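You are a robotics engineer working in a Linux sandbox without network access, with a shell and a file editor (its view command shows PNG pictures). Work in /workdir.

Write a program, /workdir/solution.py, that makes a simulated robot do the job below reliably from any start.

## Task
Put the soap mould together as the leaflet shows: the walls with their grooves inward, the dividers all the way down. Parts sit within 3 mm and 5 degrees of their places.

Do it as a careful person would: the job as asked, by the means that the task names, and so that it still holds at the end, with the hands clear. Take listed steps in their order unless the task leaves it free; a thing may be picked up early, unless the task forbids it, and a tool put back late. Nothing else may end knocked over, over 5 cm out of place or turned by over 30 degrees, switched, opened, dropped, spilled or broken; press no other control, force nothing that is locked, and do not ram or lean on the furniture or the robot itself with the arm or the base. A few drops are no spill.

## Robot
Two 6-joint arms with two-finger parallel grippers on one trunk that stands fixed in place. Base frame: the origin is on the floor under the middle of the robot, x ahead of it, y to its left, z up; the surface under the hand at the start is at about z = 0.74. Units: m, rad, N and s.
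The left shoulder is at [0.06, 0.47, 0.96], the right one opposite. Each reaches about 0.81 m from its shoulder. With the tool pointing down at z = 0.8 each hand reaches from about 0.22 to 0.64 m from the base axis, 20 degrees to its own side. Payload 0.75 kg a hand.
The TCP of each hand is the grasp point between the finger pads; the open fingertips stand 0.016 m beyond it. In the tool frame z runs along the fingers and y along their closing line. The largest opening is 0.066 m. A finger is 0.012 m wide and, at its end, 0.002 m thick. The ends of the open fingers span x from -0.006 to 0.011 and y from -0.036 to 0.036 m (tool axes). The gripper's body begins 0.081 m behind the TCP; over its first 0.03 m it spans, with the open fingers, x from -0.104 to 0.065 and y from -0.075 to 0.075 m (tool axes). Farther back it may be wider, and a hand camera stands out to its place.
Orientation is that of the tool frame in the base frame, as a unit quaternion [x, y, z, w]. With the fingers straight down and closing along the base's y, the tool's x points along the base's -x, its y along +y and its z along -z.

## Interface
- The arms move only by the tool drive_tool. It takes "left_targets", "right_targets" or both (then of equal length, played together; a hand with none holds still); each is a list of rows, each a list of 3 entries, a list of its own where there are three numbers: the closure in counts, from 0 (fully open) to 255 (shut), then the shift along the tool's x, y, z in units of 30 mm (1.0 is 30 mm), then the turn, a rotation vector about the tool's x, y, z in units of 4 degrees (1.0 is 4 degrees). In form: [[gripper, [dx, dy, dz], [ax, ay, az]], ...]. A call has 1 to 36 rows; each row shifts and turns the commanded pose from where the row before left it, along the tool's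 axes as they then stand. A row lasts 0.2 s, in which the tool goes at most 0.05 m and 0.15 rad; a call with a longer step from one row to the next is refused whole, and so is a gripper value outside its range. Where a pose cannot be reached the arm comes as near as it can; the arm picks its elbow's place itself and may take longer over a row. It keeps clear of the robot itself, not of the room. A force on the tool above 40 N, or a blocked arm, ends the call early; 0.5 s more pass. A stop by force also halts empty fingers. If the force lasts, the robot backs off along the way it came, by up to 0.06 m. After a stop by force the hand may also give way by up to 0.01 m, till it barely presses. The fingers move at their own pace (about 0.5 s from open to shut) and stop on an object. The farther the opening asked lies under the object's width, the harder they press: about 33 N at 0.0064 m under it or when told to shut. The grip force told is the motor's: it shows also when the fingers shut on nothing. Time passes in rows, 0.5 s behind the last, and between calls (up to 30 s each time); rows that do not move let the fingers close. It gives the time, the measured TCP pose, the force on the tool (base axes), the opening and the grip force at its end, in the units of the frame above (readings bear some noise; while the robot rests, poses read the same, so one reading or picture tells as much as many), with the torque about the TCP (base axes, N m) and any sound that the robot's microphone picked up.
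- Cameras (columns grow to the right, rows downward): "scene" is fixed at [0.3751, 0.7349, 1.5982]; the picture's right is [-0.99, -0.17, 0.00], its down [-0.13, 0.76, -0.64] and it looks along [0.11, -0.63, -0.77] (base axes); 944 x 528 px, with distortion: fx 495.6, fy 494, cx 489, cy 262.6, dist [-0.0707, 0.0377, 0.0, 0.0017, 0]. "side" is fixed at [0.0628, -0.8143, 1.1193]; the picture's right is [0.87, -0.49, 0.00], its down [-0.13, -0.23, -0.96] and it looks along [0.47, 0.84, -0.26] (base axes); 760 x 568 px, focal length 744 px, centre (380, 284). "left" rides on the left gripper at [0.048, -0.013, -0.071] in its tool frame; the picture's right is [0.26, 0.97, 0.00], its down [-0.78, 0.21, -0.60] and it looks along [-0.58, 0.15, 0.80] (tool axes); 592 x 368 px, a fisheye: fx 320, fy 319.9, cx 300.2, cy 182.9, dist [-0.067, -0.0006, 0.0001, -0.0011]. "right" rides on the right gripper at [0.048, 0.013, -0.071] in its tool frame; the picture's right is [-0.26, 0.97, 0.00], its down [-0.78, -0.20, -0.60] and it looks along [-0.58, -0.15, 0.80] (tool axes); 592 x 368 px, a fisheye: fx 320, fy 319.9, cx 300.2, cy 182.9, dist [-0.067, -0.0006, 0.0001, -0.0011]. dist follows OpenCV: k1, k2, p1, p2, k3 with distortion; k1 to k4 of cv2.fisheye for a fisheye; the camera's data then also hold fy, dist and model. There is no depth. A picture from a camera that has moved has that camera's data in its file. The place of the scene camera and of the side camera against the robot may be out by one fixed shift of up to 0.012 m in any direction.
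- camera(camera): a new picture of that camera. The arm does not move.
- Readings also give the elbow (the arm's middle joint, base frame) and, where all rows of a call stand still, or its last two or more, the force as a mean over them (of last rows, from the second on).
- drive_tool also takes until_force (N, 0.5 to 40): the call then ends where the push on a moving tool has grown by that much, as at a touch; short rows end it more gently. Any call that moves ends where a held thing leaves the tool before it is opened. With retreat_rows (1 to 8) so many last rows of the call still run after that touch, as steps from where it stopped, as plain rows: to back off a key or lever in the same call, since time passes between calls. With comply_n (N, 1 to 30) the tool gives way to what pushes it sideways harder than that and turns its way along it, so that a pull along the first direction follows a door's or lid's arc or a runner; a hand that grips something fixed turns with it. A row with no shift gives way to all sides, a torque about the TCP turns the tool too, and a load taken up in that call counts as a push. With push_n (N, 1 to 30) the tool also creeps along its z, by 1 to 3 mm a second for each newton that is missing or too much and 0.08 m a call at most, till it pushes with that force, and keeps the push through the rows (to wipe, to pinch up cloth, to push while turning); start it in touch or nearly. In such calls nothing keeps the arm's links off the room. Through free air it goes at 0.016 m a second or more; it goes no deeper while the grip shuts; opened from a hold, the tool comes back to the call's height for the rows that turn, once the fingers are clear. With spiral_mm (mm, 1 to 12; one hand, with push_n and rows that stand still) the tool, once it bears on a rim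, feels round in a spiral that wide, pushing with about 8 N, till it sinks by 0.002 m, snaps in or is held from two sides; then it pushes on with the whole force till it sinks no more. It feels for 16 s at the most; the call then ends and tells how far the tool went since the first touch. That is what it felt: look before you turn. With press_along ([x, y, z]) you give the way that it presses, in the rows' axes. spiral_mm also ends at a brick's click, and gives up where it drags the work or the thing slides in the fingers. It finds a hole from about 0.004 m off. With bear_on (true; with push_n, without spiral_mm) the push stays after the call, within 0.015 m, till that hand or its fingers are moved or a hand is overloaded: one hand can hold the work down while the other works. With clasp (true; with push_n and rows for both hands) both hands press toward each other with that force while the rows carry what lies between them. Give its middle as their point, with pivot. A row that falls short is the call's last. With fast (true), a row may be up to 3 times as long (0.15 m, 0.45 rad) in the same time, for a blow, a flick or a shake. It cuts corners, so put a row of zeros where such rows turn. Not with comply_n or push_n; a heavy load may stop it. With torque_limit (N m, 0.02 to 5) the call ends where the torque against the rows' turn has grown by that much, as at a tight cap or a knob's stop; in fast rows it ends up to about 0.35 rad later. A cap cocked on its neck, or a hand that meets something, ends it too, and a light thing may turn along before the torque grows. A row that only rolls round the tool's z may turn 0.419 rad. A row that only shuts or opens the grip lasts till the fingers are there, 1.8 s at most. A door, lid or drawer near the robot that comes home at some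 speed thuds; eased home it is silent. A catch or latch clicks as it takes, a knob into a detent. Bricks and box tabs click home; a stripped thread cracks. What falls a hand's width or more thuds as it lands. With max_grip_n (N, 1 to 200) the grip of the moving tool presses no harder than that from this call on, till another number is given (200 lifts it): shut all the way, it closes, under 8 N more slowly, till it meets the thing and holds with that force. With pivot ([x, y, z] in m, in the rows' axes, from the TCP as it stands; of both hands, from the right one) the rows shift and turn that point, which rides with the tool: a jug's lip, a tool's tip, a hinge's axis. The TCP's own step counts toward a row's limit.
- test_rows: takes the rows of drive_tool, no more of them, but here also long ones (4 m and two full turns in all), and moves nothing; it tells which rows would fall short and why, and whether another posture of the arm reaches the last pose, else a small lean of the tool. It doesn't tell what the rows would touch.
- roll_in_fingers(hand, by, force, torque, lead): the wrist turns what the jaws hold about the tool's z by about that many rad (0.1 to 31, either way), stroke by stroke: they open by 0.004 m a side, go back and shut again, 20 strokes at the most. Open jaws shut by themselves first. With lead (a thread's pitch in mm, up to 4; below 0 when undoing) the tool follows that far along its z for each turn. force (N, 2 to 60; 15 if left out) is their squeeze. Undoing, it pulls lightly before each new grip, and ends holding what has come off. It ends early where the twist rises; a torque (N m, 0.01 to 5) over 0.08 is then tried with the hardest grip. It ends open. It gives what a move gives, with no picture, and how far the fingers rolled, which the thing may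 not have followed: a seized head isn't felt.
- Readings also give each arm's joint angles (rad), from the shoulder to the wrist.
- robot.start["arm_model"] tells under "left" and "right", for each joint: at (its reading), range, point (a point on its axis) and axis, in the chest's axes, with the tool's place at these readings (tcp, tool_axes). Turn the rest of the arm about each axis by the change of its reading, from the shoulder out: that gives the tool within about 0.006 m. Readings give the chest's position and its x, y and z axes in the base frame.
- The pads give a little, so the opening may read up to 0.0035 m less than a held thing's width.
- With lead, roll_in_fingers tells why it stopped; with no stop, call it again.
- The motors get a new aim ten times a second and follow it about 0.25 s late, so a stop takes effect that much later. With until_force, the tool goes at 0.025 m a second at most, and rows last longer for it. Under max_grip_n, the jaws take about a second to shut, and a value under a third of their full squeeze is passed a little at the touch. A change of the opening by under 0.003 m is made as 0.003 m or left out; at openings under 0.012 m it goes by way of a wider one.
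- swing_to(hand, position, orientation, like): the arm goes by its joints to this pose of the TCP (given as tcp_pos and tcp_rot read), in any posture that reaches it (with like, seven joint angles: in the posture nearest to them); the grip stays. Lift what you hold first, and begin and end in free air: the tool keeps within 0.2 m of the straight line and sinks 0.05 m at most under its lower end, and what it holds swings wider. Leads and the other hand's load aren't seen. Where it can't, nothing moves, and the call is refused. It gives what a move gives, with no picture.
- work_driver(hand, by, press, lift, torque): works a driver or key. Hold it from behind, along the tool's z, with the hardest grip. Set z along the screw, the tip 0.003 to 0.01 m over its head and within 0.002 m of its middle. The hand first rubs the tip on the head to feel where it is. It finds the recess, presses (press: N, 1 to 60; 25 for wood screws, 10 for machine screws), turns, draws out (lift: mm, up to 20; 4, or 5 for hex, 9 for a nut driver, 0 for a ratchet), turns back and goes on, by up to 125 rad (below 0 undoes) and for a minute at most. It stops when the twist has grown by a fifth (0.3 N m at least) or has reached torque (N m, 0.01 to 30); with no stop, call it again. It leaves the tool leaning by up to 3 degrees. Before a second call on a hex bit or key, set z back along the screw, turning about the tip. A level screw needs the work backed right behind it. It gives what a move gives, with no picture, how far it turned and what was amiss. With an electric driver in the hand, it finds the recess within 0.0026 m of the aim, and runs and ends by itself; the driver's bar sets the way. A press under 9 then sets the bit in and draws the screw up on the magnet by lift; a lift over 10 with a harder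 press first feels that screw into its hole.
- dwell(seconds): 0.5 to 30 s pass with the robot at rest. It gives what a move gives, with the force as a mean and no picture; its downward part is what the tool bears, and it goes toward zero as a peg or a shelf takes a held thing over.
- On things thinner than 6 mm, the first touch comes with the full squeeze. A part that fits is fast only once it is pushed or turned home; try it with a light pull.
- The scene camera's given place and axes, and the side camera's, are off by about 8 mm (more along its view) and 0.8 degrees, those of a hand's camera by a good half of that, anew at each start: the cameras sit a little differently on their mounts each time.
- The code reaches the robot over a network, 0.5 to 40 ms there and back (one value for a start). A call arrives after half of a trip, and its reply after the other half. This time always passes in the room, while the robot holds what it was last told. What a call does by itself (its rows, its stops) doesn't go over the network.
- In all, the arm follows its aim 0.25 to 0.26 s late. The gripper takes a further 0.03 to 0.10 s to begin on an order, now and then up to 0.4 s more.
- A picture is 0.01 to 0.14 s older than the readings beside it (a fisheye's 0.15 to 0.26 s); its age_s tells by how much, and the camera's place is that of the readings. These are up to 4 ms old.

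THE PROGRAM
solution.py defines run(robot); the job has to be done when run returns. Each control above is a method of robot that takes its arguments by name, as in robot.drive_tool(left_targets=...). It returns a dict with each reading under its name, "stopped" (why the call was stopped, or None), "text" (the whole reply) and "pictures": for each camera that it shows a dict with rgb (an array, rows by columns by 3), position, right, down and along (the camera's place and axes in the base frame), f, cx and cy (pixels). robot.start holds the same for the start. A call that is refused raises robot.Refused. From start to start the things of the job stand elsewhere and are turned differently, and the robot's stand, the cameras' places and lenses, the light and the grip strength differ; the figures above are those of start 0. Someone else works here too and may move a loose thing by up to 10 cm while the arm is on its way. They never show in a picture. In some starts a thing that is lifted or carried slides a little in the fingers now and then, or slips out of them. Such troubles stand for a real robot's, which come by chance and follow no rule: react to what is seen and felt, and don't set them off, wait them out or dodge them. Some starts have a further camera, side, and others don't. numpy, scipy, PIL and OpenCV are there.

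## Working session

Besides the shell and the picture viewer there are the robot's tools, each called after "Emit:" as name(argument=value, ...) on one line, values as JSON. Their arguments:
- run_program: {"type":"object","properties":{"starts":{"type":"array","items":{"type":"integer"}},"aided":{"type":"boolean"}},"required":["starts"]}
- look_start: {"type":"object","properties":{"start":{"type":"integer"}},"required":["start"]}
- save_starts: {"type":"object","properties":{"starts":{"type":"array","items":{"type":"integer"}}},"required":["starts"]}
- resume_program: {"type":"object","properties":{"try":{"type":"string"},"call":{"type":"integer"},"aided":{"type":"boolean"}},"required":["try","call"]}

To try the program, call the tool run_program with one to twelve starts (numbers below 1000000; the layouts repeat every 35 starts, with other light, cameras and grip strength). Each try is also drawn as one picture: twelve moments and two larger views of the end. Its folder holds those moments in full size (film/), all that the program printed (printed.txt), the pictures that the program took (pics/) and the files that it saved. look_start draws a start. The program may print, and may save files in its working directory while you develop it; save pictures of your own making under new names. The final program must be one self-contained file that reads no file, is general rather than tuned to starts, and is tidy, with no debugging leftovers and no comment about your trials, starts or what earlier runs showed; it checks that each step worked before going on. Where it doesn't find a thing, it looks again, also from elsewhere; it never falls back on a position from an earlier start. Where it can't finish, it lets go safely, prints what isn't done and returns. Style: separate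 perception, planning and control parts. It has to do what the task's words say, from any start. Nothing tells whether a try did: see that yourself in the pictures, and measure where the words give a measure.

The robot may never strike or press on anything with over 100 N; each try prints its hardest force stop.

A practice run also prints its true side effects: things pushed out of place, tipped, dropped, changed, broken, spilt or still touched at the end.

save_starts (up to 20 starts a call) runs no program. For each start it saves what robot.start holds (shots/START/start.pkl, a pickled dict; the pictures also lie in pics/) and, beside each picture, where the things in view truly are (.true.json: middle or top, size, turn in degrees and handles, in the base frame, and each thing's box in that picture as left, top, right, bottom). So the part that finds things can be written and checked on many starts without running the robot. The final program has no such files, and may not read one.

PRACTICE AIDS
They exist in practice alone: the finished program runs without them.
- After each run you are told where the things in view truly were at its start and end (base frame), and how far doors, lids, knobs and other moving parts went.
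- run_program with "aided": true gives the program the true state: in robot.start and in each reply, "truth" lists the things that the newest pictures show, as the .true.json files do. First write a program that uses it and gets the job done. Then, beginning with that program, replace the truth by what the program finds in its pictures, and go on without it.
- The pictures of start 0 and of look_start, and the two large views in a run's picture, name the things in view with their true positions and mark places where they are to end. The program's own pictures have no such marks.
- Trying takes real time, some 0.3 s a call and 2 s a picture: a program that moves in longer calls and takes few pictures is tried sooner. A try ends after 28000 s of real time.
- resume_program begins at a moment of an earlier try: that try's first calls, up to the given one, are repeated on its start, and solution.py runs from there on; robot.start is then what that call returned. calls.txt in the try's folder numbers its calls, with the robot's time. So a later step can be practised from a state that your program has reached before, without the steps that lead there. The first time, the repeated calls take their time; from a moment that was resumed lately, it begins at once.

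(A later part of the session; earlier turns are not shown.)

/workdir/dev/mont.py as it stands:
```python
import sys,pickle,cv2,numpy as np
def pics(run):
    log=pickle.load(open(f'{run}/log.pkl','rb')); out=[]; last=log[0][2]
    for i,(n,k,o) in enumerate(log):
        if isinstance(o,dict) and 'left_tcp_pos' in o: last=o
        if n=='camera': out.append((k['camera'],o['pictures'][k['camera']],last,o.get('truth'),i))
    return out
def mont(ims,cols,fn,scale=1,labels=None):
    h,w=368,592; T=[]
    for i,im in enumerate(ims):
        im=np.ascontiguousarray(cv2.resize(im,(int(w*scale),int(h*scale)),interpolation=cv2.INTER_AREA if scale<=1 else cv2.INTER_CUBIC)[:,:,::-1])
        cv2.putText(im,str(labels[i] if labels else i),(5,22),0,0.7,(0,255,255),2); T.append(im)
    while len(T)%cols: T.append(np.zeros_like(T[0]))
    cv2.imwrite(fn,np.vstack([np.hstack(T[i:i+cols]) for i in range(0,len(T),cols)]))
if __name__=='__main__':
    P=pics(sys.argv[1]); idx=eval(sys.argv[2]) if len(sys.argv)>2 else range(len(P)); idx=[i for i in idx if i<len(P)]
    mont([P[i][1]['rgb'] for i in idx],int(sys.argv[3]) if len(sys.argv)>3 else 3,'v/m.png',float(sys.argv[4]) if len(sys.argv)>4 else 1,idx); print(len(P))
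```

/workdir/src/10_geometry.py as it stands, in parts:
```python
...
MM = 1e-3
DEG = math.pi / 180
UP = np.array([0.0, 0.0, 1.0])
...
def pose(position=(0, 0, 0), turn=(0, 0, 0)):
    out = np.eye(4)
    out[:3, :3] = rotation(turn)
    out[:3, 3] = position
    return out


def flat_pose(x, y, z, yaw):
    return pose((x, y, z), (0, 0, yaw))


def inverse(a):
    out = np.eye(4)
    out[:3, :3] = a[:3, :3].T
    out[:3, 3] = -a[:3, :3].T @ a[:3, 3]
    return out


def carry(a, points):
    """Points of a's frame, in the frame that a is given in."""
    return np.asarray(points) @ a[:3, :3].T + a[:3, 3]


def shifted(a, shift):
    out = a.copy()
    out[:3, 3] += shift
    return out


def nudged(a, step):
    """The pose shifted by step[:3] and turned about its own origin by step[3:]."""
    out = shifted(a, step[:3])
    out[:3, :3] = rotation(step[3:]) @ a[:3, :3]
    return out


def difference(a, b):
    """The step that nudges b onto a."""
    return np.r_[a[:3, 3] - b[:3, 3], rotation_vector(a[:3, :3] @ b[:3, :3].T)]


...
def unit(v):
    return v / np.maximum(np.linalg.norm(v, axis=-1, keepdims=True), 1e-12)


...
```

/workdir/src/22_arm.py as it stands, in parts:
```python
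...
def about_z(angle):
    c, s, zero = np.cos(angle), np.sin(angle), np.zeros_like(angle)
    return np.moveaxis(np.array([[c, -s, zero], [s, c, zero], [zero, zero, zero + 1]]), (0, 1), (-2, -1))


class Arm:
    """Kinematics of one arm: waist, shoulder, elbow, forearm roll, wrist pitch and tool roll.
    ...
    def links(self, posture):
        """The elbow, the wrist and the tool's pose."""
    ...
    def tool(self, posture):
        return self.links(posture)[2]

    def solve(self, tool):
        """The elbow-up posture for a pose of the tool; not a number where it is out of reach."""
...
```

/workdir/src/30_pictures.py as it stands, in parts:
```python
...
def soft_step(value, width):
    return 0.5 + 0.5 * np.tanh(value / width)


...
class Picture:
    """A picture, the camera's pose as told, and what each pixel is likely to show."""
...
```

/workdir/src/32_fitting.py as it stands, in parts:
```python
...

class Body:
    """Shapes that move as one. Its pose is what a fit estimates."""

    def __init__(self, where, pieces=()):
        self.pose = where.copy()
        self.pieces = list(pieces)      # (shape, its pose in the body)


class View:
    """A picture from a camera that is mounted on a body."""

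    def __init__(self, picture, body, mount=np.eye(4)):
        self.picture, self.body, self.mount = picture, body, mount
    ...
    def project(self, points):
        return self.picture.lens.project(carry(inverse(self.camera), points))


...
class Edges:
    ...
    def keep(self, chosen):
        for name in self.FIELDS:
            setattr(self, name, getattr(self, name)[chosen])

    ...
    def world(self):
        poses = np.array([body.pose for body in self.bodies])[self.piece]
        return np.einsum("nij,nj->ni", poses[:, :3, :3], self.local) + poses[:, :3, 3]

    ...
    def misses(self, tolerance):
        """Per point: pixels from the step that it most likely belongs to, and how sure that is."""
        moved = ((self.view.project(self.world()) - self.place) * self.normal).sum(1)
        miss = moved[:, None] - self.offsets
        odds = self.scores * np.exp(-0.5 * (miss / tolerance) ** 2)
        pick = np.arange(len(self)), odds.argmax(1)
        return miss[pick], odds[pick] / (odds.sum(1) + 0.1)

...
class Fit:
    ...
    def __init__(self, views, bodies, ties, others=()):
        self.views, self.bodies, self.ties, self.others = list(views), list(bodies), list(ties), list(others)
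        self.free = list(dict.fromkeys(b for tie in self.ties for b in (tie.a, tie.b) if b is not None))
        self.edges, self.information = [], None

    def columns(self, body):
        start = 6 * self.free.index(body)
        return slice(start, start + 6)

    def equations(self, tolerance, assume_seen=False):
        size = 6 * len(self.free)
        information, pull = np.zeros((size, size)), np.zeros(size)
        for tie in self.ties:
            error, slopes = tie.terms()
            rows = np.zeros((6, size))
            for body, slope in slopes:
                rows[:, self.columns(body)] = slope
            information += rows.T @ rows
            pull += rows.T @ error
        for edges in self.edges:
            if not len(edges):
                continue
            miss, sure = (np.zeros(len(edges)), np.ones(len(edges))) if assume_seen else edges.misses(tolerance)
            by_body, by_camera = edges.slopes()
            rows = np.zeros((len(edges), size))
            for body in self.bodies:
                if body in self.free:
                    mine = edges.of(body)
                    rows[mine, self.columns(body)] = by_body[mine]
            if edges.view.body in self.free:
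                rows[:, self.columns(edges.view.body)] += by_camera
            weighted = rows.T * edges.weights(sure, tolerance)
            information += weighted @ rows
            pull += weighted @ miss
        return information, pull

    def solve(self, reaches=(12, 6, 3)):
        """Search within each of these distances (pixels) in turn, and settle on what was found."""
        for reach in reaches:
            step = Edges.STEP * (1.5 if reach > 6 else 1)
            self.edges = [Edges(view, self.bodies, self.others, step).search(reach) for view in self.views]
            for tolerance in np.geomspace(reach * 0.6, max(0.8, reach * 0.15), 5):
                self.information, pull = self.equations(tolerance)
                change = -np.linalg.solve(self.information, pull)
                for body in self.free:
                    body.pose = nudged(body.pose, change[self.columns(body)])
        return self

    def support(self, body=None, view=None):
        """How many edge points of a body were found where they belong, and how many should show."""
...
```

```bash
cd /workdir; cat > src/20_parts.py <<'E'
# ============================================================================
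# Models: the parts. A part's frame has its origin in the middle of its foot,
# x along its length and z up; a wall's grooves open toward its -y.
# ============================================================================

TABLE, WALL, BOARD, PLASTIC, DARK = range(5)        # classes of colour
TABLE_Z = 0.74
BASE_TOP = 27.7 * MM
PIN_X, PIN_Y, PIN_TOP = 92 * MM, 91.3 * MM, 50 * MM
SIDE_Y, END_X, CELL = 88.3 * MM, 125.5 * MM, 60 * MM     # where walls and dividers stand on the base
RACK_X, RACK_FLOOR = np.array([-69, -23, 23, 69]) * MM, 6 * MM


class Shape:
    """A solid, given in millimetres: boxes that block the view, and points along its edges."""

    SPACING = 2.0

    def __init__(self, name, colour):
        self.name, self.colour = name, colour
        self.boxes, self.samples, self.labels = [], [], []

    def box(self, low, high):
        self.boxes.append((low, high))

    def line(self, a, b, face_a, face_b):
        """An edge between two faces, which are given by their normals."""
        a, b = np.array(a, float), np.array(b, float)
        length = np.linalg.norm(b - a)
        count, number = max(1, round(length / self.SPACING)), len(self.labels)
        for share in (np.arange(count) + 0.5) / count:
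            self.samples.append((a + share * (b - a), (b - a) / length, face_a, face_b))
            self.labels.append((number, count, length / count, 0))

    def hole(self, centre, radius, count=12):
        """The rim of a hole in a top face."""
        for angle in np.arange(count) * 2 * math.pi / count:
            out = np.array([math.cos(angle), math.sin(angle), 0])
            self.samples.append((centre + radius * out, np.cross(UP, out), UP, -out))
            self.labels.append((len(self.labels), count, 2 * math.pi * radius / count, 1))

    def prism(self, outline, low, high, axes=(0, 1, 2)):
        """The edges of an anticlockwise outline that is drawn out along the last of the axes."""
        def point(u, v, w):
            out = np.zeros(3)
            out[list(axes)] = u, v, w
            return out

        outline = np.array(outline, float)
        outward = [point(v, -u, 0) for u, v in unit(np.roll(outline, -1, 0) - outline)]
        for i in range(len(outline)):
            a, b = outline[i - 1], outline[i]
            self.line(point(*a, low), point(*b, low), point(0, 0, -1), outward[i - 1])
            self.line(point(*a, high), point(*b, high), point(0, 0, 1), outward[i - 1])
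            self.line(point(*b, low), point(*b, high), outward[i - 1], outward[i])

    def finished(self):
        self.boxes = np.array(self.boxes, float) * MM
        self.bounds = np.array([self.boxes[:, 0].min(0), self.boxes[:, 1].max(0)])
        self.length, self.thickness, self.height = self.bounds[1] - self.bounds[0]
        points, self.tangents, self.normal_a, self.normal_b = np.array(self.samples, float).reshape(-1, 4, 3).swapaxes(0, 1)
        edge, self.edge_size, lengths, self.rim = np.array(self.labels).reshape(-1, 4).T
        self.points, self.lengths, self.edge = points * MM, lengths * MM, edge.astype(int)
        return self


def wall_shape(name, length, thickness, grooves, holes=()):
    shape, a, b, height = Shape(name, WALL), length / 2, thickness / 2, 44.8
    outline, start = [(-a, -b)], -a
    for x, width, depth in grooves:
        left, right = x - width / 2, x + width / 2
        outline += [(left, -b), (left, depth - b), (right, depth - b), (right, -b)]
        shape.box((start, -b, 0), (left, b, height))
        start = right
    shape.box((start, -b, 0), (a, b, height))
    shape.box((-a, depth - b, 0), (a, b, height))
    shape.prism(outline + [(a, -b), (a, b), (-a, b)], 0, height)
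    for x in holes:
        shape.hole(np.array([x, (PIN_Y - SIDE_Y) / MM, height]), 4.45)
    return shape.finished()


def base_shape():
    shape, a, b, top = Shape("base", BOARD), 154.9, 107.7, BASE_TOP / MM
    shape.prism([(-a, -b), (a, -b), (a, b), (-a, b)], 0, top)
    shape.box((-a, -b, 0), (a, b, top))
    for x, y in itertools.product((-PIN_X / MM, PIN_X / MM), (-PIN_Y / MM, PIN_Y / MM)):
        shape.box((x - 4, y - 4, top), (x + 4, y + 4, PIN_TOP / MM))
    return shape.finished()


def long_divider_shape():
    shape, a, height, slot, depth = Shape("long divider", PLASTIC), 121.85, 44.5, 2.9, 23.2
    outline, start = [(-a, 0), (a, 0), (a, height)], a
    for x in (CELL / MM, 0, -CELL / MM):
        outline += [(x + slot, height), (x + slot, height - depth), (x - slot, height - depth), (x - slot, height)]
        shape.box((x + slot, -2, 0), (start, 2, height))
        start = x - slot
    shape.box((-a, -2, 0), (start, 2, height))
    shape.box((-a, -2, 0), (a, 2, height - depth))
    shape.prism(outline + [(-a, height)], -2, 2, (0, 2, 1))
    return shape.finished()


def short_divider_shape():
    shape, a, height, slot, depth = Shape("short divider", PLASTIC), 82.5, 44.5, 2.95, 23.3
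    tab_foot, tab_top, top = 38.4, 28.5, 61.5
    half = [(slot, depth), (slot, 0), (a, 0), (a, height), (tab_foot, height), (tab_top, top)]
    shape.prism(half + [(-x, z) for x, z in half[::-1]], -2, 2, (0, 2, 1))
    shape.box((-a, -2, 0), (-slot, 2, height))
    shape.box((slot, -2, 0), (a, 2, height))
    for x, z in ((tab_top, top), ((tab_top + tab_foot) / 2, (top + height) / 2)):
        shape.box((-x, -2, depth), (x, 2, z))
    return shape.finished()


def rack_shape():
    shape, a, b, rail, floor, top = Shape("rack", BOARD), 87, 52, 13.6, RACK_FLOOR / MM, 28
    shape.box((-a, -b, 0), (a, b, floor))
    cuts = [-a] + [x / MM + k * 2.8 for x in RACK_X for k in (-1, 1)] + [a]
    for k in (-1, 1):
        near, far = sorted((k * b, k * (b - rail)))
        for start, end in zip(cuts[::2], cuts[1::2]):
            shape.box((start, near, 0), (end, far, top))
            shape.line((start, near, top), (end, near, top), UP, (0, -1, 0))
            shape.line((start, far, top), (end, far, top), UP, (0, 1, 0))
        shape.line((-a, k * b, 0), (a, k * b, 0), -UP, (0, k, 0))
        shape.line((k * a, -b, 0), (k * a, b, 0), -UP, (k, 0, 0))
        shape.line((k * a, rail - b, floor), (k * a, b - rail, floor), UP, (k, 0, 0))
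        for j in (-1, 1):
            shape.line((j * a, near, top), (j * a, far, top), UP, (j, 0, 0))
            shape.line((j * a, k * b, 0), (j * a, k * b, top), (j, 0, 0), (0, k, 0))
    return shape.finished()


BASE, RACK = base_shape(), rack_shape()
LONG_DIVIDER, SHORT_DIVIDER = long_divider_shape(), short_divider_shape()
END_WALL = wall_shape("end wall", 165, 15, [(0, 5.8, 5)])
SIDE_WALL = wall_shape("side wall", 292, 22, holes=(-PIN_X / MM, PIN_X / MM), grooves=[
    (x / MM, 16.8 if abs(x) == END_X else 5.8, 6) for x in (-END_X, -CELL, 0, CELL, END_X)])
E
cat > dev/pre.py <<'E'
import sys,pickle,json,glob,time; sys.path.insert(0,'dev')
for f in sorted(glob.glob('src/*.py')): exec(compile(open(f).read(),f,'exec'))
from mont import pics,mont
np.set_printoptions(precision=3,suppress=True,linewidth=200)
def cam_pose(p):
    C=np.eye(4); C[:3,:3]=Rotation.from_matrix(np.c_[p['right'],p['down'],p['along']]).as_matrix(); C[:3,3]=p['position']; return C
def tcp_pose(o,h):
    T=np.eye(4); T[:3,:3]=Rotation.from_quat(o[h+'_tcp_rot']).as_matrix(); T[:3,3]=o[h+'_tcp_pos']; return T
def truth(s):
    th={}
    for f in sorted(glob.glob(f'shots/{s%35}/pics/*.true.json')):
        for t in json.load(open(f))['things']: th[(t['name'],tuple(t['centre']))]=t
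    return list(th.values())
KIND={'soap mould base':BASE,'long side wall':SIDE_WALL,'short end wall':END_WALL,'long divider':LONG_DIVIDER,'short divider':SHORT_DIVIDER,'divider rack':RACK}
def tpose(t): return flat_pose(t['centre'][0],t['centre'][1],t['foot_top_z'][0],t['yaw']*DEG)
def draw(view,edges=None,scale=1.5,bodies=None):
    im=cv2.resize(view.picture.rgb.astype(np.uint8),None,fx=scale,fy=scale,interpolation=cv2.INTER_CUBIC)
    b=cv2.resize(view.picture.blind,im.shape[1::-1])>0; im[b]=im[b]//2+np.array([0,0,70],np.uint8)
    if edges is not None and len(edges):
        miss,sure=edges.misses(1.0); uv=view.project(edges.world())
        for p,m,s in zip(uv,miss,sure):
            cv2.circle(im,tuple(np.rint(((p+.5)*scale-.5)*16).astype(int)),16,(0,0,255) if s>.4 and abs(m)<1.2 else (255,0,255),-1,cv2.LINE_AA,4)
    return im
E
cat > dev/e1.py <<'E'
exec(open('dev/pre.py').read())
OUT={}
for s in (1,2,4,6,9):
    run=f'runs/007_start{s}'; P=pics(run); start=pickle.load(open(run+'/log.pkl','rb'))[0][2]
    th={(t['name'],tuple(t['centre'])):t for t in truth(s)}
    for p in P:
        for t in p[3] or []: th[(t['name'],tuple(t['centre']))]=t
    if s==1: print([t for t in th.values() if t['name']=='leaflet'])
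    bodies=[Body(tpose(t),[(KIND[t['name']],np.eye(4))]) for t in th.values() if t['name'] in KIND]
    bt=[Tie(None,b,b.pose,[.4*MM,.4*MM,.05*MM,.0005,.0005,.3*DEG]) for b in bodies]
    views=[];ties=[];keep=[]
    for name,p,o,_,i in P:
        pic=Picture(name,p); pic.blind=cv2.dilate((cv2.erode((pic.colours[...,DARK]>.6).astype(np.uint8),np.ones((7,7)))),np.ones((13,13)))
        T=tcp_pose(o,name); hand=Body(T); v=View(pic,hand,inverse(T)@pic.told); t=Tie(None,hand,T,[8*MM]*3+[3*DEG]*3)
        f=Fit([v],bodies,[t]).solve((30,20,12,6,3)); a,b=f.support()
        if a>0.5*b and a>120: views.append(v); ties.append(t); keep.append((name,o,T))
        else: print(s,name,i,'bad',a,b)
    f=Fit(views,bodies,ties+bt).solve((4,3))
    cov=np.linalg.inv(f.information)
    OUT[s]=(start,[(n,o,T,v.body.pose,cov[f.columns(v.body),f.columns(v.body)]) for (n,o,T),v in zip(keep,views)])
    for h in ('left','right'):
        D=np.array([difference(v.body.pose,T) for (n,o,T),v in zip(keep,views) if n==h]); Dl=np.array([difference(inverse(T)@v.body.pose,np.eye(4)) for (n,o,T),v in zip(keep,views) if n==h]); k=np.r_[[1000]*3,[1/DEG]*3]
        print(s,h,len(D),'world',np.round(D.mean(0)*k,1),np.round(D.std(0)*k,1),'tool',np.round(Dl.mean(0)*k,1),np.round(Dl.std(0)*k,1))
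pickle.dump(OUT,open('v/e1.pkl','wb'))
E
time python3 dev/e1.py
```

```text
[{'name': 'leaflet', 'centre': [0.87, -0.007, 0.873], 'size': [0.42, 0.193, 0.265], 'yaw': -78.0, 'tilt': 0, 'foot_top_z': [0.74, 1.005]}]
1 left 14 world [-1.  11.5 -0.2 -1.6  4.1  5. ] [2.5 1.3 1.3 0.3 0.4 0.3] tool [ 7.2  8.4 -4.   0.7  2.1 -6.2] [1.  1.  1.8 0.7 1.  0.5]
1 right 14 world [ 3.  -6.2  0.4 -1.8  0.9  2.5] [2.5 2.  1.4 0.7 0.8 0.6] tool [ 3.  -2.4  0.4 -0.2  0.1 -2.8] [5.1 4.  1.8 1.7 1.  0.2]
2 left 14 world [-0.2 -1.3 -4.  -1.5  1.1  3.5] [1.  0.5 0.6 0.4 0.5 0.2] tool [ 1.2 -1.1  4.   0.1  0.  -4. ] [0.6 0.5 0.5 0.1 0.2 0.1]
2 right 14 world [-2.1 -7.   5.5  1.6  2.7 -1. ] [3.4 1.9 3.2 1.  0.8 1. ] tool [ 4.4 -1.7 -7.5 -0.4  0.8  1.7] [1.8 4.2 2.8 1.9 2.3 0.9]
4 left 14 world [ 4.6  9.5 -5.1  0.3  2.9  1.4] [1.7 2.4 1.9 0.2 0.1 0.4] tool [ 3.6 10.6  4.   0.5  2.3 -1.9] [0.9 2.  2.  1.  0.6 0.4]
4 right 14 world [ 3.6  0.3 -4.9 -2.5 -0.5  0. ] [4.5 3.8 2.2 0.4 1.  0.8] tool [-5.  -0.6  6.   0.2 -0.2 -0.3] [2.3 2.7 1.7 2.1 1.7 0.7]
6 left 14 world [-4.5  0.5  5.8 -0.2 -0.8 -0.7] [2.9 3.2 0.9 0.4 0.1 0.4] tool [ 2.2 -3.  -7.4  0.1 -0.4  0.8] [1.5 1.5 0.9 0.6 0.6 0.2]
6 right 14 world [ 5.  -2.6 -1.9  2.2  2.  -2.2] [3.5 5.8 2.8 0.1 0.4 0.4] tool [-2.7 -8.1  2.7 -1.3  0.2  2.7] [1.  1.3 2.3 1.3 1.8 0.7]
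9 left 14 world [-4.2  1.  -4.1  1.6  0.2  1.6] [2.2 3.7 2.2 1.2 1.2 0.8] tool [ 5.2 -4.   2.4 -0.5  1.  -1.6] [2.4 1.8 1.2 1.3 1.7 0.7]
9 right 14 world [-7.4  2.2  3.7  0.8 -0.5  0.8] [2.8 3.8 1.4 0.2 0.4 0.1] tool [ 5.3  5.7 -5.1 -0.2 -0.4 -0.7] [2.3 1.8 1.2 0.8 0.6 0.2]
real	0m35.442s
user	0m39.496s
sys	0m0.319s
```

```bash
cd /workdir; cat > dev/e2.py <<'E'
exec(open('dev/pre.py').read())
OUT=pickle.load(open('v/e1.pkl','rb')); k=np.r_[[1000]*3,[1/DEG]*3]
for s,(start,L) in OUT.items():
  for h in ('left','right'):
    A=Arm(h,start); D=[(A.solve(T),T,G,C) for n,o,T,G,C in L if n==h]
    for name,sig in (('joint+mount',[3*DEG]*6+[4*MM]*3+[.5*DEG]*3+[1e-6]*9),('+sag',[3*DEG]*6+[4*MM]*3+[.5*DEG]*3+[1e-6]*6+[.03]*3),('+base',[3*DEG]*6+[4*MM]*3+[.5*DEG]*3+[4*MM]*3+[.3*DEG]*3+[1e-6]*3)):
        sig=np.array(sig)
        def model(x,q):
            e,w,T=A.links(q); ax=about_z(q[0])[:,1]; sag=np.zeros(6)
            sag[1]=x[18]*np.cross(w-A.shoulder,-UP)@ax/.5; sag[2]=x[19]*np.cross(w-e,-UP)@ax/.3; sag[4]=x[20]*np.cross(T[:3,3]-w,-UP)@ax/.2
            return nudged(shifted(A.tool(q+x[:6]+sag),-A.shoulder),np.zeros(6)).copy()
        def full(x,q): return shifted(pose(x[12:15],x[15:18])@model(x,q),A.shoulder)@pose(x[6:9],x[9:12])
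        def res(y): x=y*sig; return np.r_[np.concatenate([difference(full(x,q),G)/np.r_[[.6*MM]*3,[.2*DEG]*3] for q,T,G,C in D]),y]
        r=optimize.least_squares(res,np.zeros(len(sig))); x=r.x*sig
        E=np.array([difference(full(x,q),G) for q,T,G,C in D])*k
        print(s,h[0],name.ljust(12),'rms',np.round(np.sqrt((E**2).mean(0)),2),'joints',np.round(x[:6]/DEG,1),'mount',np.round(x[6:12]*k,1), np.round(x[18:]/DEG,1) if name=='+sag' else np.round(x[12:18]*k,1) if name=='+base' else '')
E
python3 dev/e2.py | sed 's/  */ /g'
```

```text
1 l joint+mount rms [0.38 0.45 0.47 0.1 0.08 0.11] joints [ 1.2 0.3 -0.6 -2.5 1.3 -3.7] mount [ 6.1 2.6 -5.8 0.2 0.4 -0.1] 
1 l +sag rms [0.37 0.45 0.42 0.09 0.08 0.11] joints [ 1.2 0.7 -0.7 -2.5 1.4 -3.6] mount [ 5.9 2.4 -6.4 0.3 0.4 -0.1] [-0.3 0.2 -0.4]
1 l +base rms [0.31 0.35 0.34 0.07 0.07 0.11] joints [ 0.9 0.1 -0.3 -2.5 1.2 -3.8] mount [ 6.9 2.4 -5.4 0. 0.3 -0.1] [ 3.3 0.8 1. -0. 0.3 0. ]
1 r joint+mount rms [1.42 1.49 1.12 0.24 0.32 0.19] joints [-0.5 0.7 -1.3 -0.4 2.3 -3.1] mount [ 3.2 -2. 0.4 -0.3 0.1 -0.1] 
1 r +sag rms [1.2 0.94 0.79 0.28 0.34 0.24] joints [-0.4 0.9 1.7 -0.5 2.5 -3.1] mount [ 3. -1.8 0.9 -0.4 0.1 -0.1] [ 0. -3.4 -0.2]
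1 r +base rms [0.38 0.23 0.6 0.07 0.11 0.07] joints [ 0.3 0.1 -0.1 -0.4 1.9 -2.4] mount [ 3.7 -0.2 0.6 -0.2 -0. -0.1] [ 7.8 -2. 2.1 -0.1 0. 0. ]
2 l joint+mount rms [0.36 0.29 0.5 0.05 0.1 0.08] joints [ 0.1 0.1 -0.4 -0.4 0.4 -3.5] mount [ 2. -1.1 4.7 -0. -0.1 -0.1] 
2 l +sag rms [0.36 0.25 0.46 0.04 0.1 0.08] joints [ 0.1 -0.2 0.3 -0.4 0.5 -3.5] mount [ 2.1 -1.2 4.9 -0. -0.1 -0.1] [ 0.3 -0.7 -0.3]
2 l +base rms [0.24 0.25 0.48 0.04 0.07 0.07] joints [-0.1 0.3 -0.8 -0.4 0.5 -3.7] mount [ 0.9 -1.8 3. -0.2 -0.1 -0.1] [ 1. 3.1 -2.1 -0. 0.1 -0. ]
2 r joint+mount rms [0.56 0.67 1.15 0.15 0.22 0.1 ] joints [-1.6 -0.1 -0.5 3.6 1.5 -1.3] mount [ 4.6 1.6 -4.1 0.1 0.3 -0. ] 
2 r +sag rms [0.51 0.65 1.11 0.14 0.22 0.11] joints [-1.6 -0.2 0.8 3.6 1.7 -1.3] mount [ 4.6 1.6 -4.1 0.1 0.3 -0. ] [ 0.1 -1.4 -0.6]
2 r +base rms [0.29 0.45 0.89 0.09 0.07 0.06] joints [-1.1 -0.1 -0.1 3.4 1.3 -0.8] mount [ 4.7 2.2 -3.9 0.3 0.3 -0. ] [ 3.6 -2.7 0.9 0.3 0.1 -0. ]
4 l joint+mount rms [0.29 0.39 1.19 0.1 0.12 0.05] joints [ 0.9 0.3 -0.2 -2. 1.2 -0. ] mount [-0.4 5.8 0.8 0.2 0.6 -0. ] 
4 l +sag rms [0.29 0.39 1.07 0.11 0.1 0.04] joints [ 0.9 1.3 -1. -2. 1.2 -0.1] mount [-0.9 5.9 -0.1 0.2 0.6 -0. ] [-0.9 0.9 0. ]
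4 l +base rms [0.24 0.32 0.98 0.08 0.07 0.04] joints [ 0.4 -0.1 0.3 -2.1 1.2 -0.5] mount [ 1.2 5.1 1.3 0.2 0.6 -0. ] [ 6.3 1.1 0.2 0.2 -0.2 0. ]
4 r joint+mount rms [1.39 1.25 1.01 0.16 0.26 0.11] joints [ 0.7 0.7 -1.2 -2.7 1.5 1.1] mount [-4.1 -0.8 5.1 -0.1 -0.1 0. ] 
4 r +sag rms [1.09 1.13 0.73 0.19 0.28 0.14] joints [ 0.7 1.2 0.3 -2.7 1.6 1.1] mount [-4.1 -0.9 5.2 -0.1 -0.1 0. ] [-0.4 -1.7 0.6]
4 r +base rms [0.28 0.4 0.49 0.06 0.06 0.08] joints [ 1. -0.1 0.2 -2.8 1.2 1.4] mount [-4.1 -0.1 3.6 -0. -0.2 0. ] [ 6. 1.3 -0.6 -0. 0.1 0. ]
6 l joint+mount rms [1. 0.63 0.79 0.1 0.16 0.11] joints [-0.4 -0.2 0.3 0.6 -0.9 0.2] mount [ 3.2 -1.5 -6.9 0.2 -0. 0. ] 
6 l +sag rms [0.8 0.56 0.75 0.1 0.19 0.12] joints [-0.4 0.3 -1. 0.6 -0.9 0.1] mount [ 2.8 -1.4 -7.7 0.2 -0. 0. ] [-0.5 1.6 -0.5]
6 l +base rms [0.69 0.33 0.61 0.09 0.1 0.11] joints [ 0.1 0.2 -0.2 0.5 -0.9 0.5] mount [ 2.5 -0.3 -6.6 0.6 0. 0. ] [-5.6 -1.3 1.5 0.2 -0.2 0. ]
6 r joint+mount rms [0.44 0.4 0.77 0.11 0.07 0.1 ] joints [-0.9 -0.3 0.3 2.6 -0.3 1.1] mount [-3. -7.3 3.6 -0.4 0.1 0. ] 
6 r +sag rms [0.44 0.41 0.68 0.09 0.07 0.09] joints [-0.9 -0.7 0.8 2.6 -0.3 1.1] mount [-2.9 -7.3 3.8 -0.4 0.2 0. ] [ 0.4 -0.5 -0.2]
6 r +base rms [0.39 0.36 0.7 0.08 0.07 0.1 ] joints [-0.7 -0.1 0. 2.6 -0.3 1.3] mount [-3.2 -7. 3.9 -0.4 0.2 0. ] [ 0.4 -2.1 0.7 0. -0. -0. ]
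9 l joint+mount rms [0.55 0.71 0.62 0.08 0.11 0.06] joints [-0.6 0.7 -0.5 2.6 1. -3.2] mount [ 3.3 -3.9 -1.2 0.6 0.5 -0.1] 
9 l +sag rms [0.52 0.67 0.52 0.1 0.1 0.08] joints [-0.6 0.9 0.1 2.6 1.1 -3.2] mount [ 3.4 -3.9 -1.2 0.6 0.5 -0.1] [-0.1 -0.7 0.1]
9 l +base rms [0.2 0.43 0.4 0.04 0.04 0.05] joints [-0.9 0.3 0.2 2.5 0.9 -3.5] mount [ 5. -4.7 0.5 0.6 0.4 -0.1] [ 4.6 -0.2 2.5 0. -0. -0. ]
9 r joint+mount rms [1.03 1.09 1.28 0.17 0.17 0.07] joints [ 0.3 -0.6 0.4 0.3 -0.7 -0.5] mount [ 5.7 3.6 -1.1 0.1 0. -0. ] 
9 r +sag rms [1.02 0.98 0.99 0.16 0.14 0.09] joints [ 0.3 -1.3 -1.6 0.3 -0.8 -0.5] mount [ 5.7 3.7 -1. 0.2 0.1 -0. ] [ 0.6 2.2 -0. ]
9 r +base rms [0.26 0.3 0.94 0.11 0.09 0.06] joints [ 0.2 0.2 -0.9 0.3 -0.5 -0.6] mount [ 4.4 3.7 -2.4 0.2 0.1 -0. ] [-4.1 -3.5 -0.5 -0. 0. 0. ]
```

```bash
cd /workdir; cat >> src/22_arm.py <<'E'


FULL_OPENING = 66 * MM
FINGERTIP = 16 * MM                     # beyond the grasp point
FINGER = np.array([                     # a finger's hull; y counts outward from its tip's inner face
    (5, 0, 16), (-5, 0, 16), (5, 2, 16), (-5, 2, 16), (21, 5, -42), (19, 29, -36), (31, 5, -50),
    (31, 29, -50), (-42, 5, -50), (-42, 22, -50), (30, 5, -66), (30, 32, -66), (-42, 5, -66), (-42, 32, -66)]) * MM
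GRIPPER_BOXES = np.array([              # rail, camera, mount and wrist, in the tool's frame
    [(-45, -75, -112), (25, 75, -72)], [(25, -30, -102), (66, 30, -78)],
    [(-106, -30, -150), (-40, 30, -95)], [(-38, -38, -225), (38, 38, -112)]]) * MM


def between(points, count):
    """Points on the lines between any two of these."""
    first, second = np.triu_indices(len(points), 1)
    shares = np.linspace(0, 1, count)[:, None, None]
    return (points[first] * shares + points[second] * (1 - shares)).reshape(-1, 3)


def fingers(opening, points=FINGER):
    """The points of both fingers in the tool's frame."""
    return [(points + [0, opening / 2, 0]) * [1, side, 1] for side in (-1, 1)]
E
cat > dev/e3.py <<'E'
exec(open('dev/pre.py').read())
def tips(pictures,mount):
    lens=pictures[0].lens
    background=np.max([cv2.GaussianBlur(p.colours[...,TABLE]+p.colours[...,WALL]+p.colours[...,BOARD]*(p.rgb.max(2)>110),(0,0),1.0) for p in pictures],0)
    return background
ims=[]
for s in (1,2,4,6,9):
    P=pics(f'runs/007_start{s}')
    for h in ('left','right'):
        L=[(Picture(n,p),o) for n,p,o,_,i in P if n==h][::3]
        M=inverse(tcp_pose(L[0][1],h))@L[0][0].told
        bg=tips([a for a,b in L],M)
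        mx=np.max([a.rgb for a,b in L],0); 
        im=np.ascontiguousarray(np.dstack([bg*255]*3).clip(0,255).astype(np.uint8)) if h=='left' else np.ascontiguousarray(mx.astype(np.uint8))
        for f in fingers(.066,between(FINGER,12)):
            uv=L[0][0].lens.project(carry(inverse(M),f)); cv2.polylines(im,[cv2.convexHull(uv.astype(np.int32))],True,(255,0,0))
        ims.append(im); 
    ims.append(L[1][0].rgb.astype(np.uint8))
mont(ims,3,'v/m.png',0.8)
E
python3 dev/e3.py
```

```text
(no output)
```

View /workdir/v/m.png

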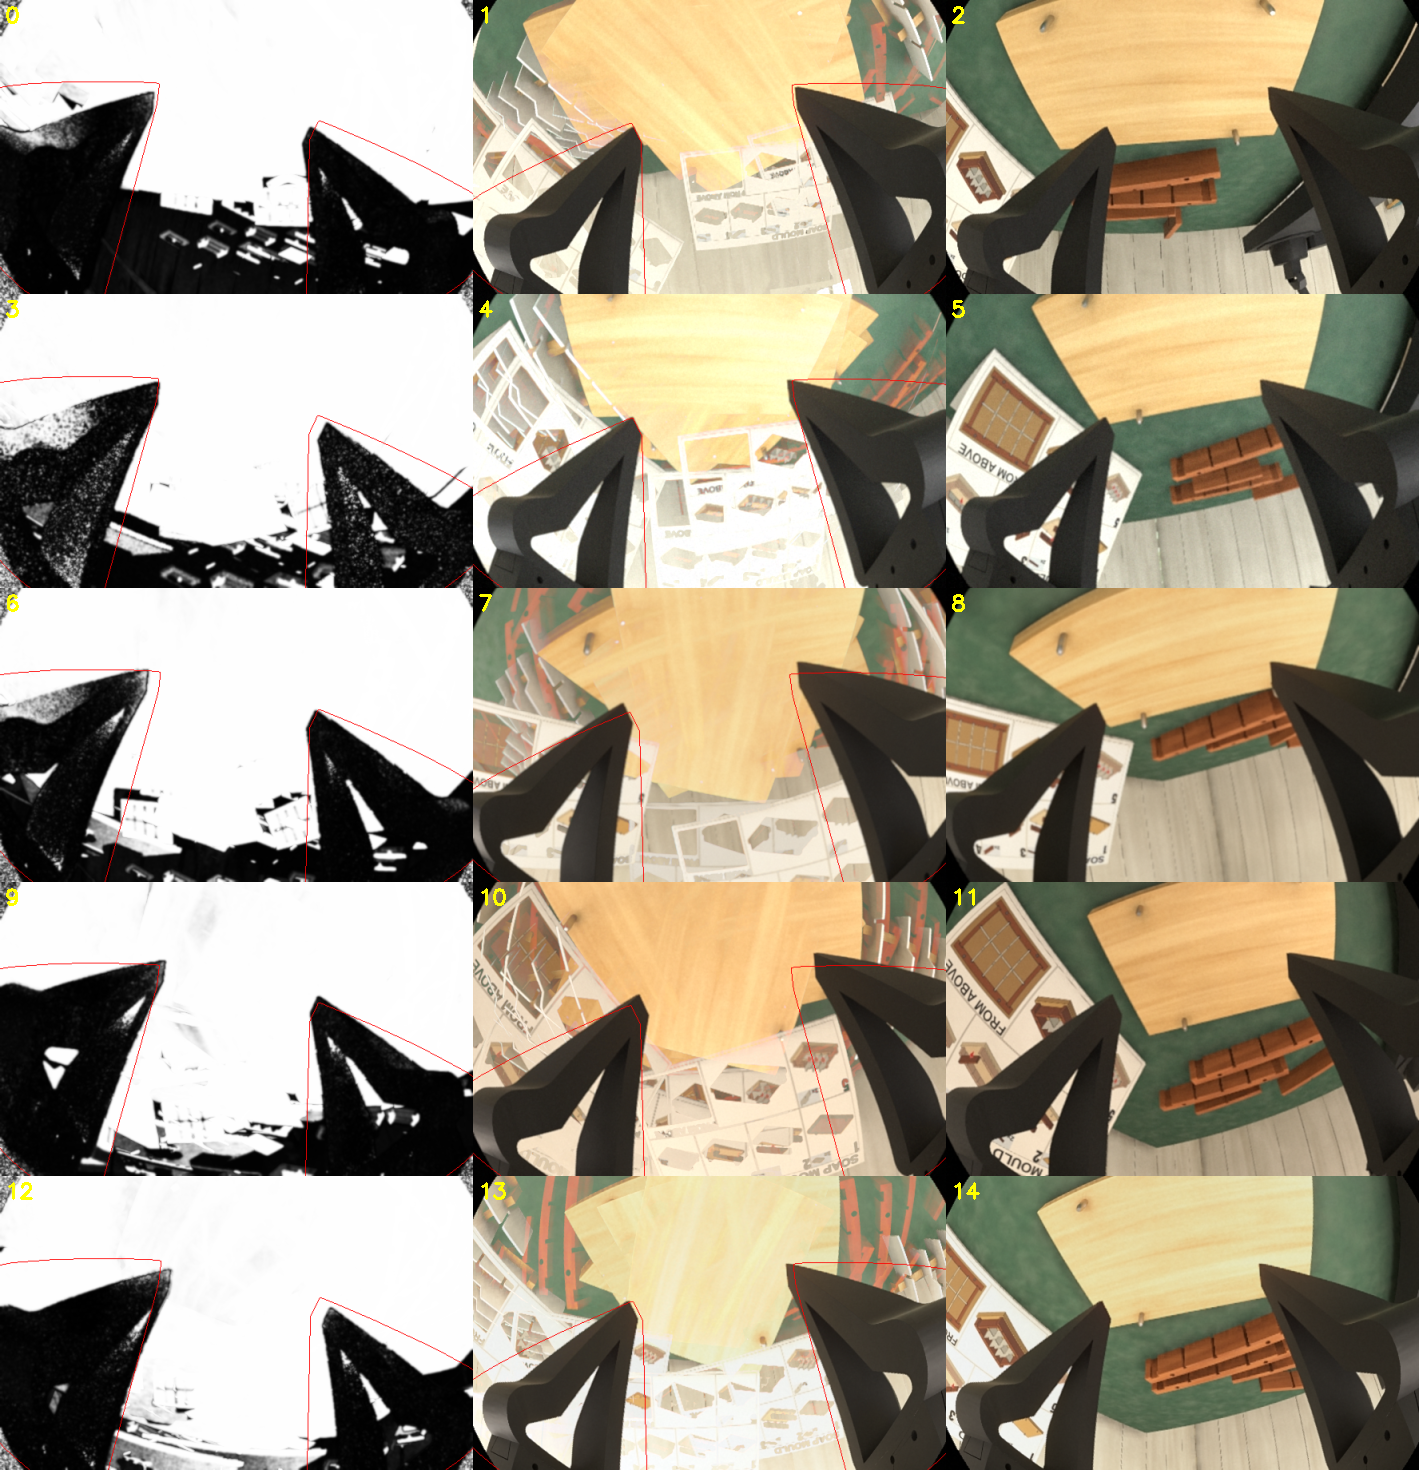

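```bash
cd /workdir; python3 - <<'E'
import re
s=open('src/22_arm.py').read()
a=s.index('FINGER = np.array'); b=s.index('GRIPPER_BOXES')
s=s[:a]+'''BLADE = np.array([                      # the two convex pieces of a finger; y counts outward from the tip's inner face
    (5, 0, 16), (-5, 0, 16), (5, 2, 16), (-5, 2, 16), (21, 5, -42), (20, 24, -42), (-42, 6, -50), (-42, 24, -50)]) * MM
KNUCKLE = np.array([(x, y, z) for x, z in ((17, -36), (26, -42), (30, -52), (28, -66), (-42, -50), (-42, -66))
                    for y in (5, 31)]) * MM
'''+s[b:]
s=s.replace("def fingers(opening, points=FINGER):","def fingers(points, opening):")
open('src/22_arm.py','w').write(s)

s=open('src/32_fitting.py').read()
s=s.replace('''class Body:
    """Shapes that move as one. Its pose is what a fit estimates."""

    def __init__(self, where, pieces=()):
        self.pose = where.copy()
        self.pieces = list(pieces)      # (shape, its pose in the body)
''','''class Body:
    """Shapes that move as one. Its pose is what a fit estimates."""

    size = 6

    def __init__(self, where, pieces=()):
        self.pose = where.copy()
        self.pieces = list(pieces)      # (shape, its pose in the body)

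    def nudge(self, step):
        self.pose = nudged(self.pose, step)
''')
s=s.replace('''        self.free = list(dict.fromkeys(b for tie in self.ties for b in (tie.a, tie.b) if b is not None))
        self.edges, self.information = [], None

    def columns(self, body):
        start = 6 * self.free.index(body)
        return slice(start, start + 6)

    def equations(self, tolerance, assume_seen=False):
        size = 6 * len(self.free)
''','''        self.free = list(dict.fromkeys(unknown for tie in self.ties for unknown, _ in tie.terms()[1]))
        self.edges, self.information = [], None

    def columns(self, unknown):
        start = sum(other.size for other in self.free[:self.free.index(unknown)])
        return slice(start, start + unknown.size)

    def equations(self, tolerance, assume_seen=False):
        size = sum(unknown.size for unknown in self.free)
''')
s=s.replace("rows = np.zeros((6, size))","rows = np.zeros((len(error), size))")
s=s.replace('''                for body in self.free:
                    body.pose = nudged(body.pose, change[self.columns(body)])''','''                for unknown in self.free:
                    unknown.nudge(change[self.columns(unknown)])''')
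open('src/32_fitting.py','w').write(s)
E
cat > src/33_calibration.py <<'E'
# ============================================================================
# Perception: where the hands and their cameras truly are
# ============================================================================

class Calibration:
    """How one arm differs from its readings: offsets of its joints, of its foot and of its tool."""

    SPREAD = np.r_[np.array([1, 0.7, 0.7, 3, 2, 3]) * DEG, [4 * MM, 4 * MM, 2 * MM], [3 * MM] * 3, [0.4 * DEG] * 3]
    size = len(SPREAD)

    def __init__(self, arm, mount):
        self.arm = arm
        self.mount = mount              # the camera in the tool's frame
        self.offsets = np.zeros(self.size)

    def nudge(self, step):
        self.offsets = self.offsets + step

    def terms(self):
        return self.offsets / self.SPREAD, [(self, np.diag(1 / self.SPREAD))]

    def tool(self, posture, offsets=None):
        """The true pose of the tool at a posture that is read."""
        offsets = self.offsets if offsets is None else offsets
        return shifted(self.arm.tool(posture + offsets[:6]), offsets[6:9]) @ pose(offsets[9:12], offsets[12:])

    def posture(self, tool):
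        """The posture that is read when the tool is truly at this pose."""
        offsets = self.offsets
        return self.arm.solve(shifted(tool @ inverse(pose(offsets[9:12], offsets[12:])), -offsets[6:9])) - offsets[:6]

    def find_fingertips(self, pictures):
        """Correct the camera's place from the open fingers, which are dark in all of its pictures."""
        lens = pictures[0].lens
        behind = np.max([cv2.GaussianBlur(np.maximum(
            soft_step(p.rgb.max(2) - 115, 25), p.colours[..., TABLE] * (p.rgb.max(2) > 60)), (0, 0), 0.8)
            for p in pictures], 0)
        rows, columns = np.nonzero(cv2.morphologyEx(np.uint8(behind < 0.5), cv2.MORPH_OPEN, np.ones((2, 2))))
        dark = np.c_[columns, rows] - 0.5

        def outlines(shift):
            return lens.project(carry(inverse(shifted(self.mount, shift)), fingers(BLADE, FULL_OPENING)))

        corners, found = [], []
        for outline in outlines(np.zeros(3)):
            ahead = unit(outline[:4].mean(0) - outline[4:].mean(0))
            corners.append((outline @ ahead).argmax())
            near = dark[np.linalg.norm(dark - outline[corners[-1]], axis=1) < 45]
            if len(near) < 100:
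                return False
            found.append(near[np.argsort(near @ ahead)[-3:]].mean(0) + ahead)
        fit = optimize.least_squares(lambda shift: np.r_[
            (outlines(shift * MM)[[0, 1], corners] - found).ravel(), shift / 4], np.zeros(3))
        if np.abs(fit.fun).max() > 4:
            return False
        self.mount = shifted(self.mount, fit.x * MM)
        return True


class Reading:
    """The tie between a hand and the posture that was read, for a fit that also finds the calibration."""

    SPREAD = np.array([0.6 * MM] * 3 + [0.12 * DEG] * 3)

    def __init__(self, calibration, posture, hand):
        self.calibration, self.posture, self.hand = calibration, posture, hand

    def terms(self):
        offsets = self.calibration.offsets
        expected = self.calibration.tool(self.posture)
        slopes = np.array([difference(self.calibration.tool(self.posture, offsets + 1e-6 * e), expected)
                           for e in np.eye(len(offsets))]).T * 1e6
        return difference(self.hand.pose, expected) / self.SPREAD, [
            (self.hand, np.diag(1 / self.SPREAD)), (self.calibration, -slopes / self.SPREAD[:, None])]


def hide_fingers(picture, mount, opening):
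    """Mark what a hand's camera cannot see: behind its fingers and beyond the rim of its lens."""
    lens = picture.lens
    for piece in (BLADE, KNUCKLE):
        for points in fingers(between(piece, 9), opening):
            outline = cv2.convexHull(np.int32(lens.project(carry(inverse(mount), points))))
            cv2.fillConvexPoly(picture.blind, outline, 1)
    rows, columns = np.indices(picture.blind.shape)
    picture.blind[np.hypot(columns - lens.centre[0], rows - lens.centre[1]) > 0.95 * lens.focal[0]] = 1
    picture.blind = cv2.dilate(picture.blind, cv2.getStructuringElement(cv2.MORPH_ELLIPSE, (9, 9)))
E
python3 - <<'E'
s=open('/workdir/src/10_geometry.py').read()
s=s.replace("out[:3, 3] += shift\n    return out","out[..., :3, 3] += shift\n    return out")
open('/workdir/src/10_geometry.py','w').write(s)
E
cat > dev/e3.py <<'E'
exec(open('dev/pre.py').read())
ims=[]
for s in (1,2,4,6,9):
    P=pics(f'runs/007_start{s}'); start=pickle.load(open(f'runs/007_start{s}/log.pkl','rb'))[0][2]
    for h in ('left','right'):
        L=[(Picture(n,p),o) for n,p,o,_,i in P if n==h]
        M=inverse(tcp_pose(L[0][1],h))@L[0][0].told; out=[]
        for k in range(3):
            C=Calibration(Arm(h,start),M); ok=C.find_fingertips([a for a,b in L[k::4]]); out.append((ok,np.round((C.mount-M)[:3,3]*1000,1)))
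        print(s,h,*out)
    p=L[3][0]; hide_fingers(p,C.mount,.066); ims.append(draw(View(p,None),None,1))
P=pics('runs/005_start0'); start=pickle.load(open('runs/005_start0/log.pkl','rb'))[0][2]
for h,ks in (('left',(4,12,15,17)),('right',(27,28,29))):
    L=[(Picture(n,p),o) for n,p,o,_,i in pics('runs/004_start0') if n==h and o[h+'_width']>.065]
    M=inverse(tcp_pose(L[0][1],h))@L[0][0].told; C=Calibration(Arm(h,start),M); print(C.find_fingertips([a for a,b in L[:5]]),C.mount[:3,3]*1000)
    for k in ks:
        n,p,o,_,i=P[k]
        if n!=h: print(k,n); continue
        p=Picture(n,p); hide_fingers(p,C.mount,o[h+'_width']); ims.append(draw(View(p,None),None,1))
mont([np.clip((i/255.)**.6*255,0,255).astype(np.uint8) for i in ims],3,'v/m.png',0.9)
E
python3 dev/e3.py
```

```text
1 left (True, array([ 4.3,  2. , -1.3])) (True, array([ 4.3,  2. , -1.3])) (True, array([ 4.3,  2. , -1.3]))
1 right (True, array([ 1. , -1.1,  1.6])) (True, array([ 0.7, -1. ,  2. ])) (True, array([ 0.5, -1.2,  2.3]))
2 left (True, array([-1.8, -1.7,  6. ])) (True, array([-1.5, -1.6,  5.5])) (True, array([-1.5, -1.6,  5.7]))
2 right (True, array([ 0.8,  1.1, -2.2])) (True, array([ 0.7,  1.1, -2.2])) (True, array([ 0.7,  1.1, -2.2]))
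4 left (True, array([-2.1,  3.9,  4.8])) (True, array([-2.4,  3.8,  5.2])) (True, array([-2.4,  3.8,  5.1]))
4 right (True, array([-7.4, -2.3,  6.3])) (True, array([-7.4, -2.3,  6.3])) (True, array([-7.4, -2.3,  6.3]))
6 left (True, array([-0.6, -1.1, -5.1])) (True, array([-0.6, -1.1, -5.1])) (True, array([-0.5, -1.1, -5.1]))
6 right (True, array([-6.3, -8.1,  5.5])) (True, array([-6.3, -8.1,  5.5])) (True, array([-6.6, -8.2,  5.8]))
9 left (True, array([ 1.5, -4.9,  2.8])) (True, array([ 1.3, -4.7,  3.1])) (True, array([ 1.5, -4.9,  2.8]))
9 right (True, array([ 0. ,  2.4, -1. ])) (True, array([ 0. ,  2.4, -1. ])) (True, array([-0.2,  2.4, -1. ]))
True [ 47.314 -13.377 -70.728]
True [ 41.464  13.441 -67.847]
28 left
29 side
```

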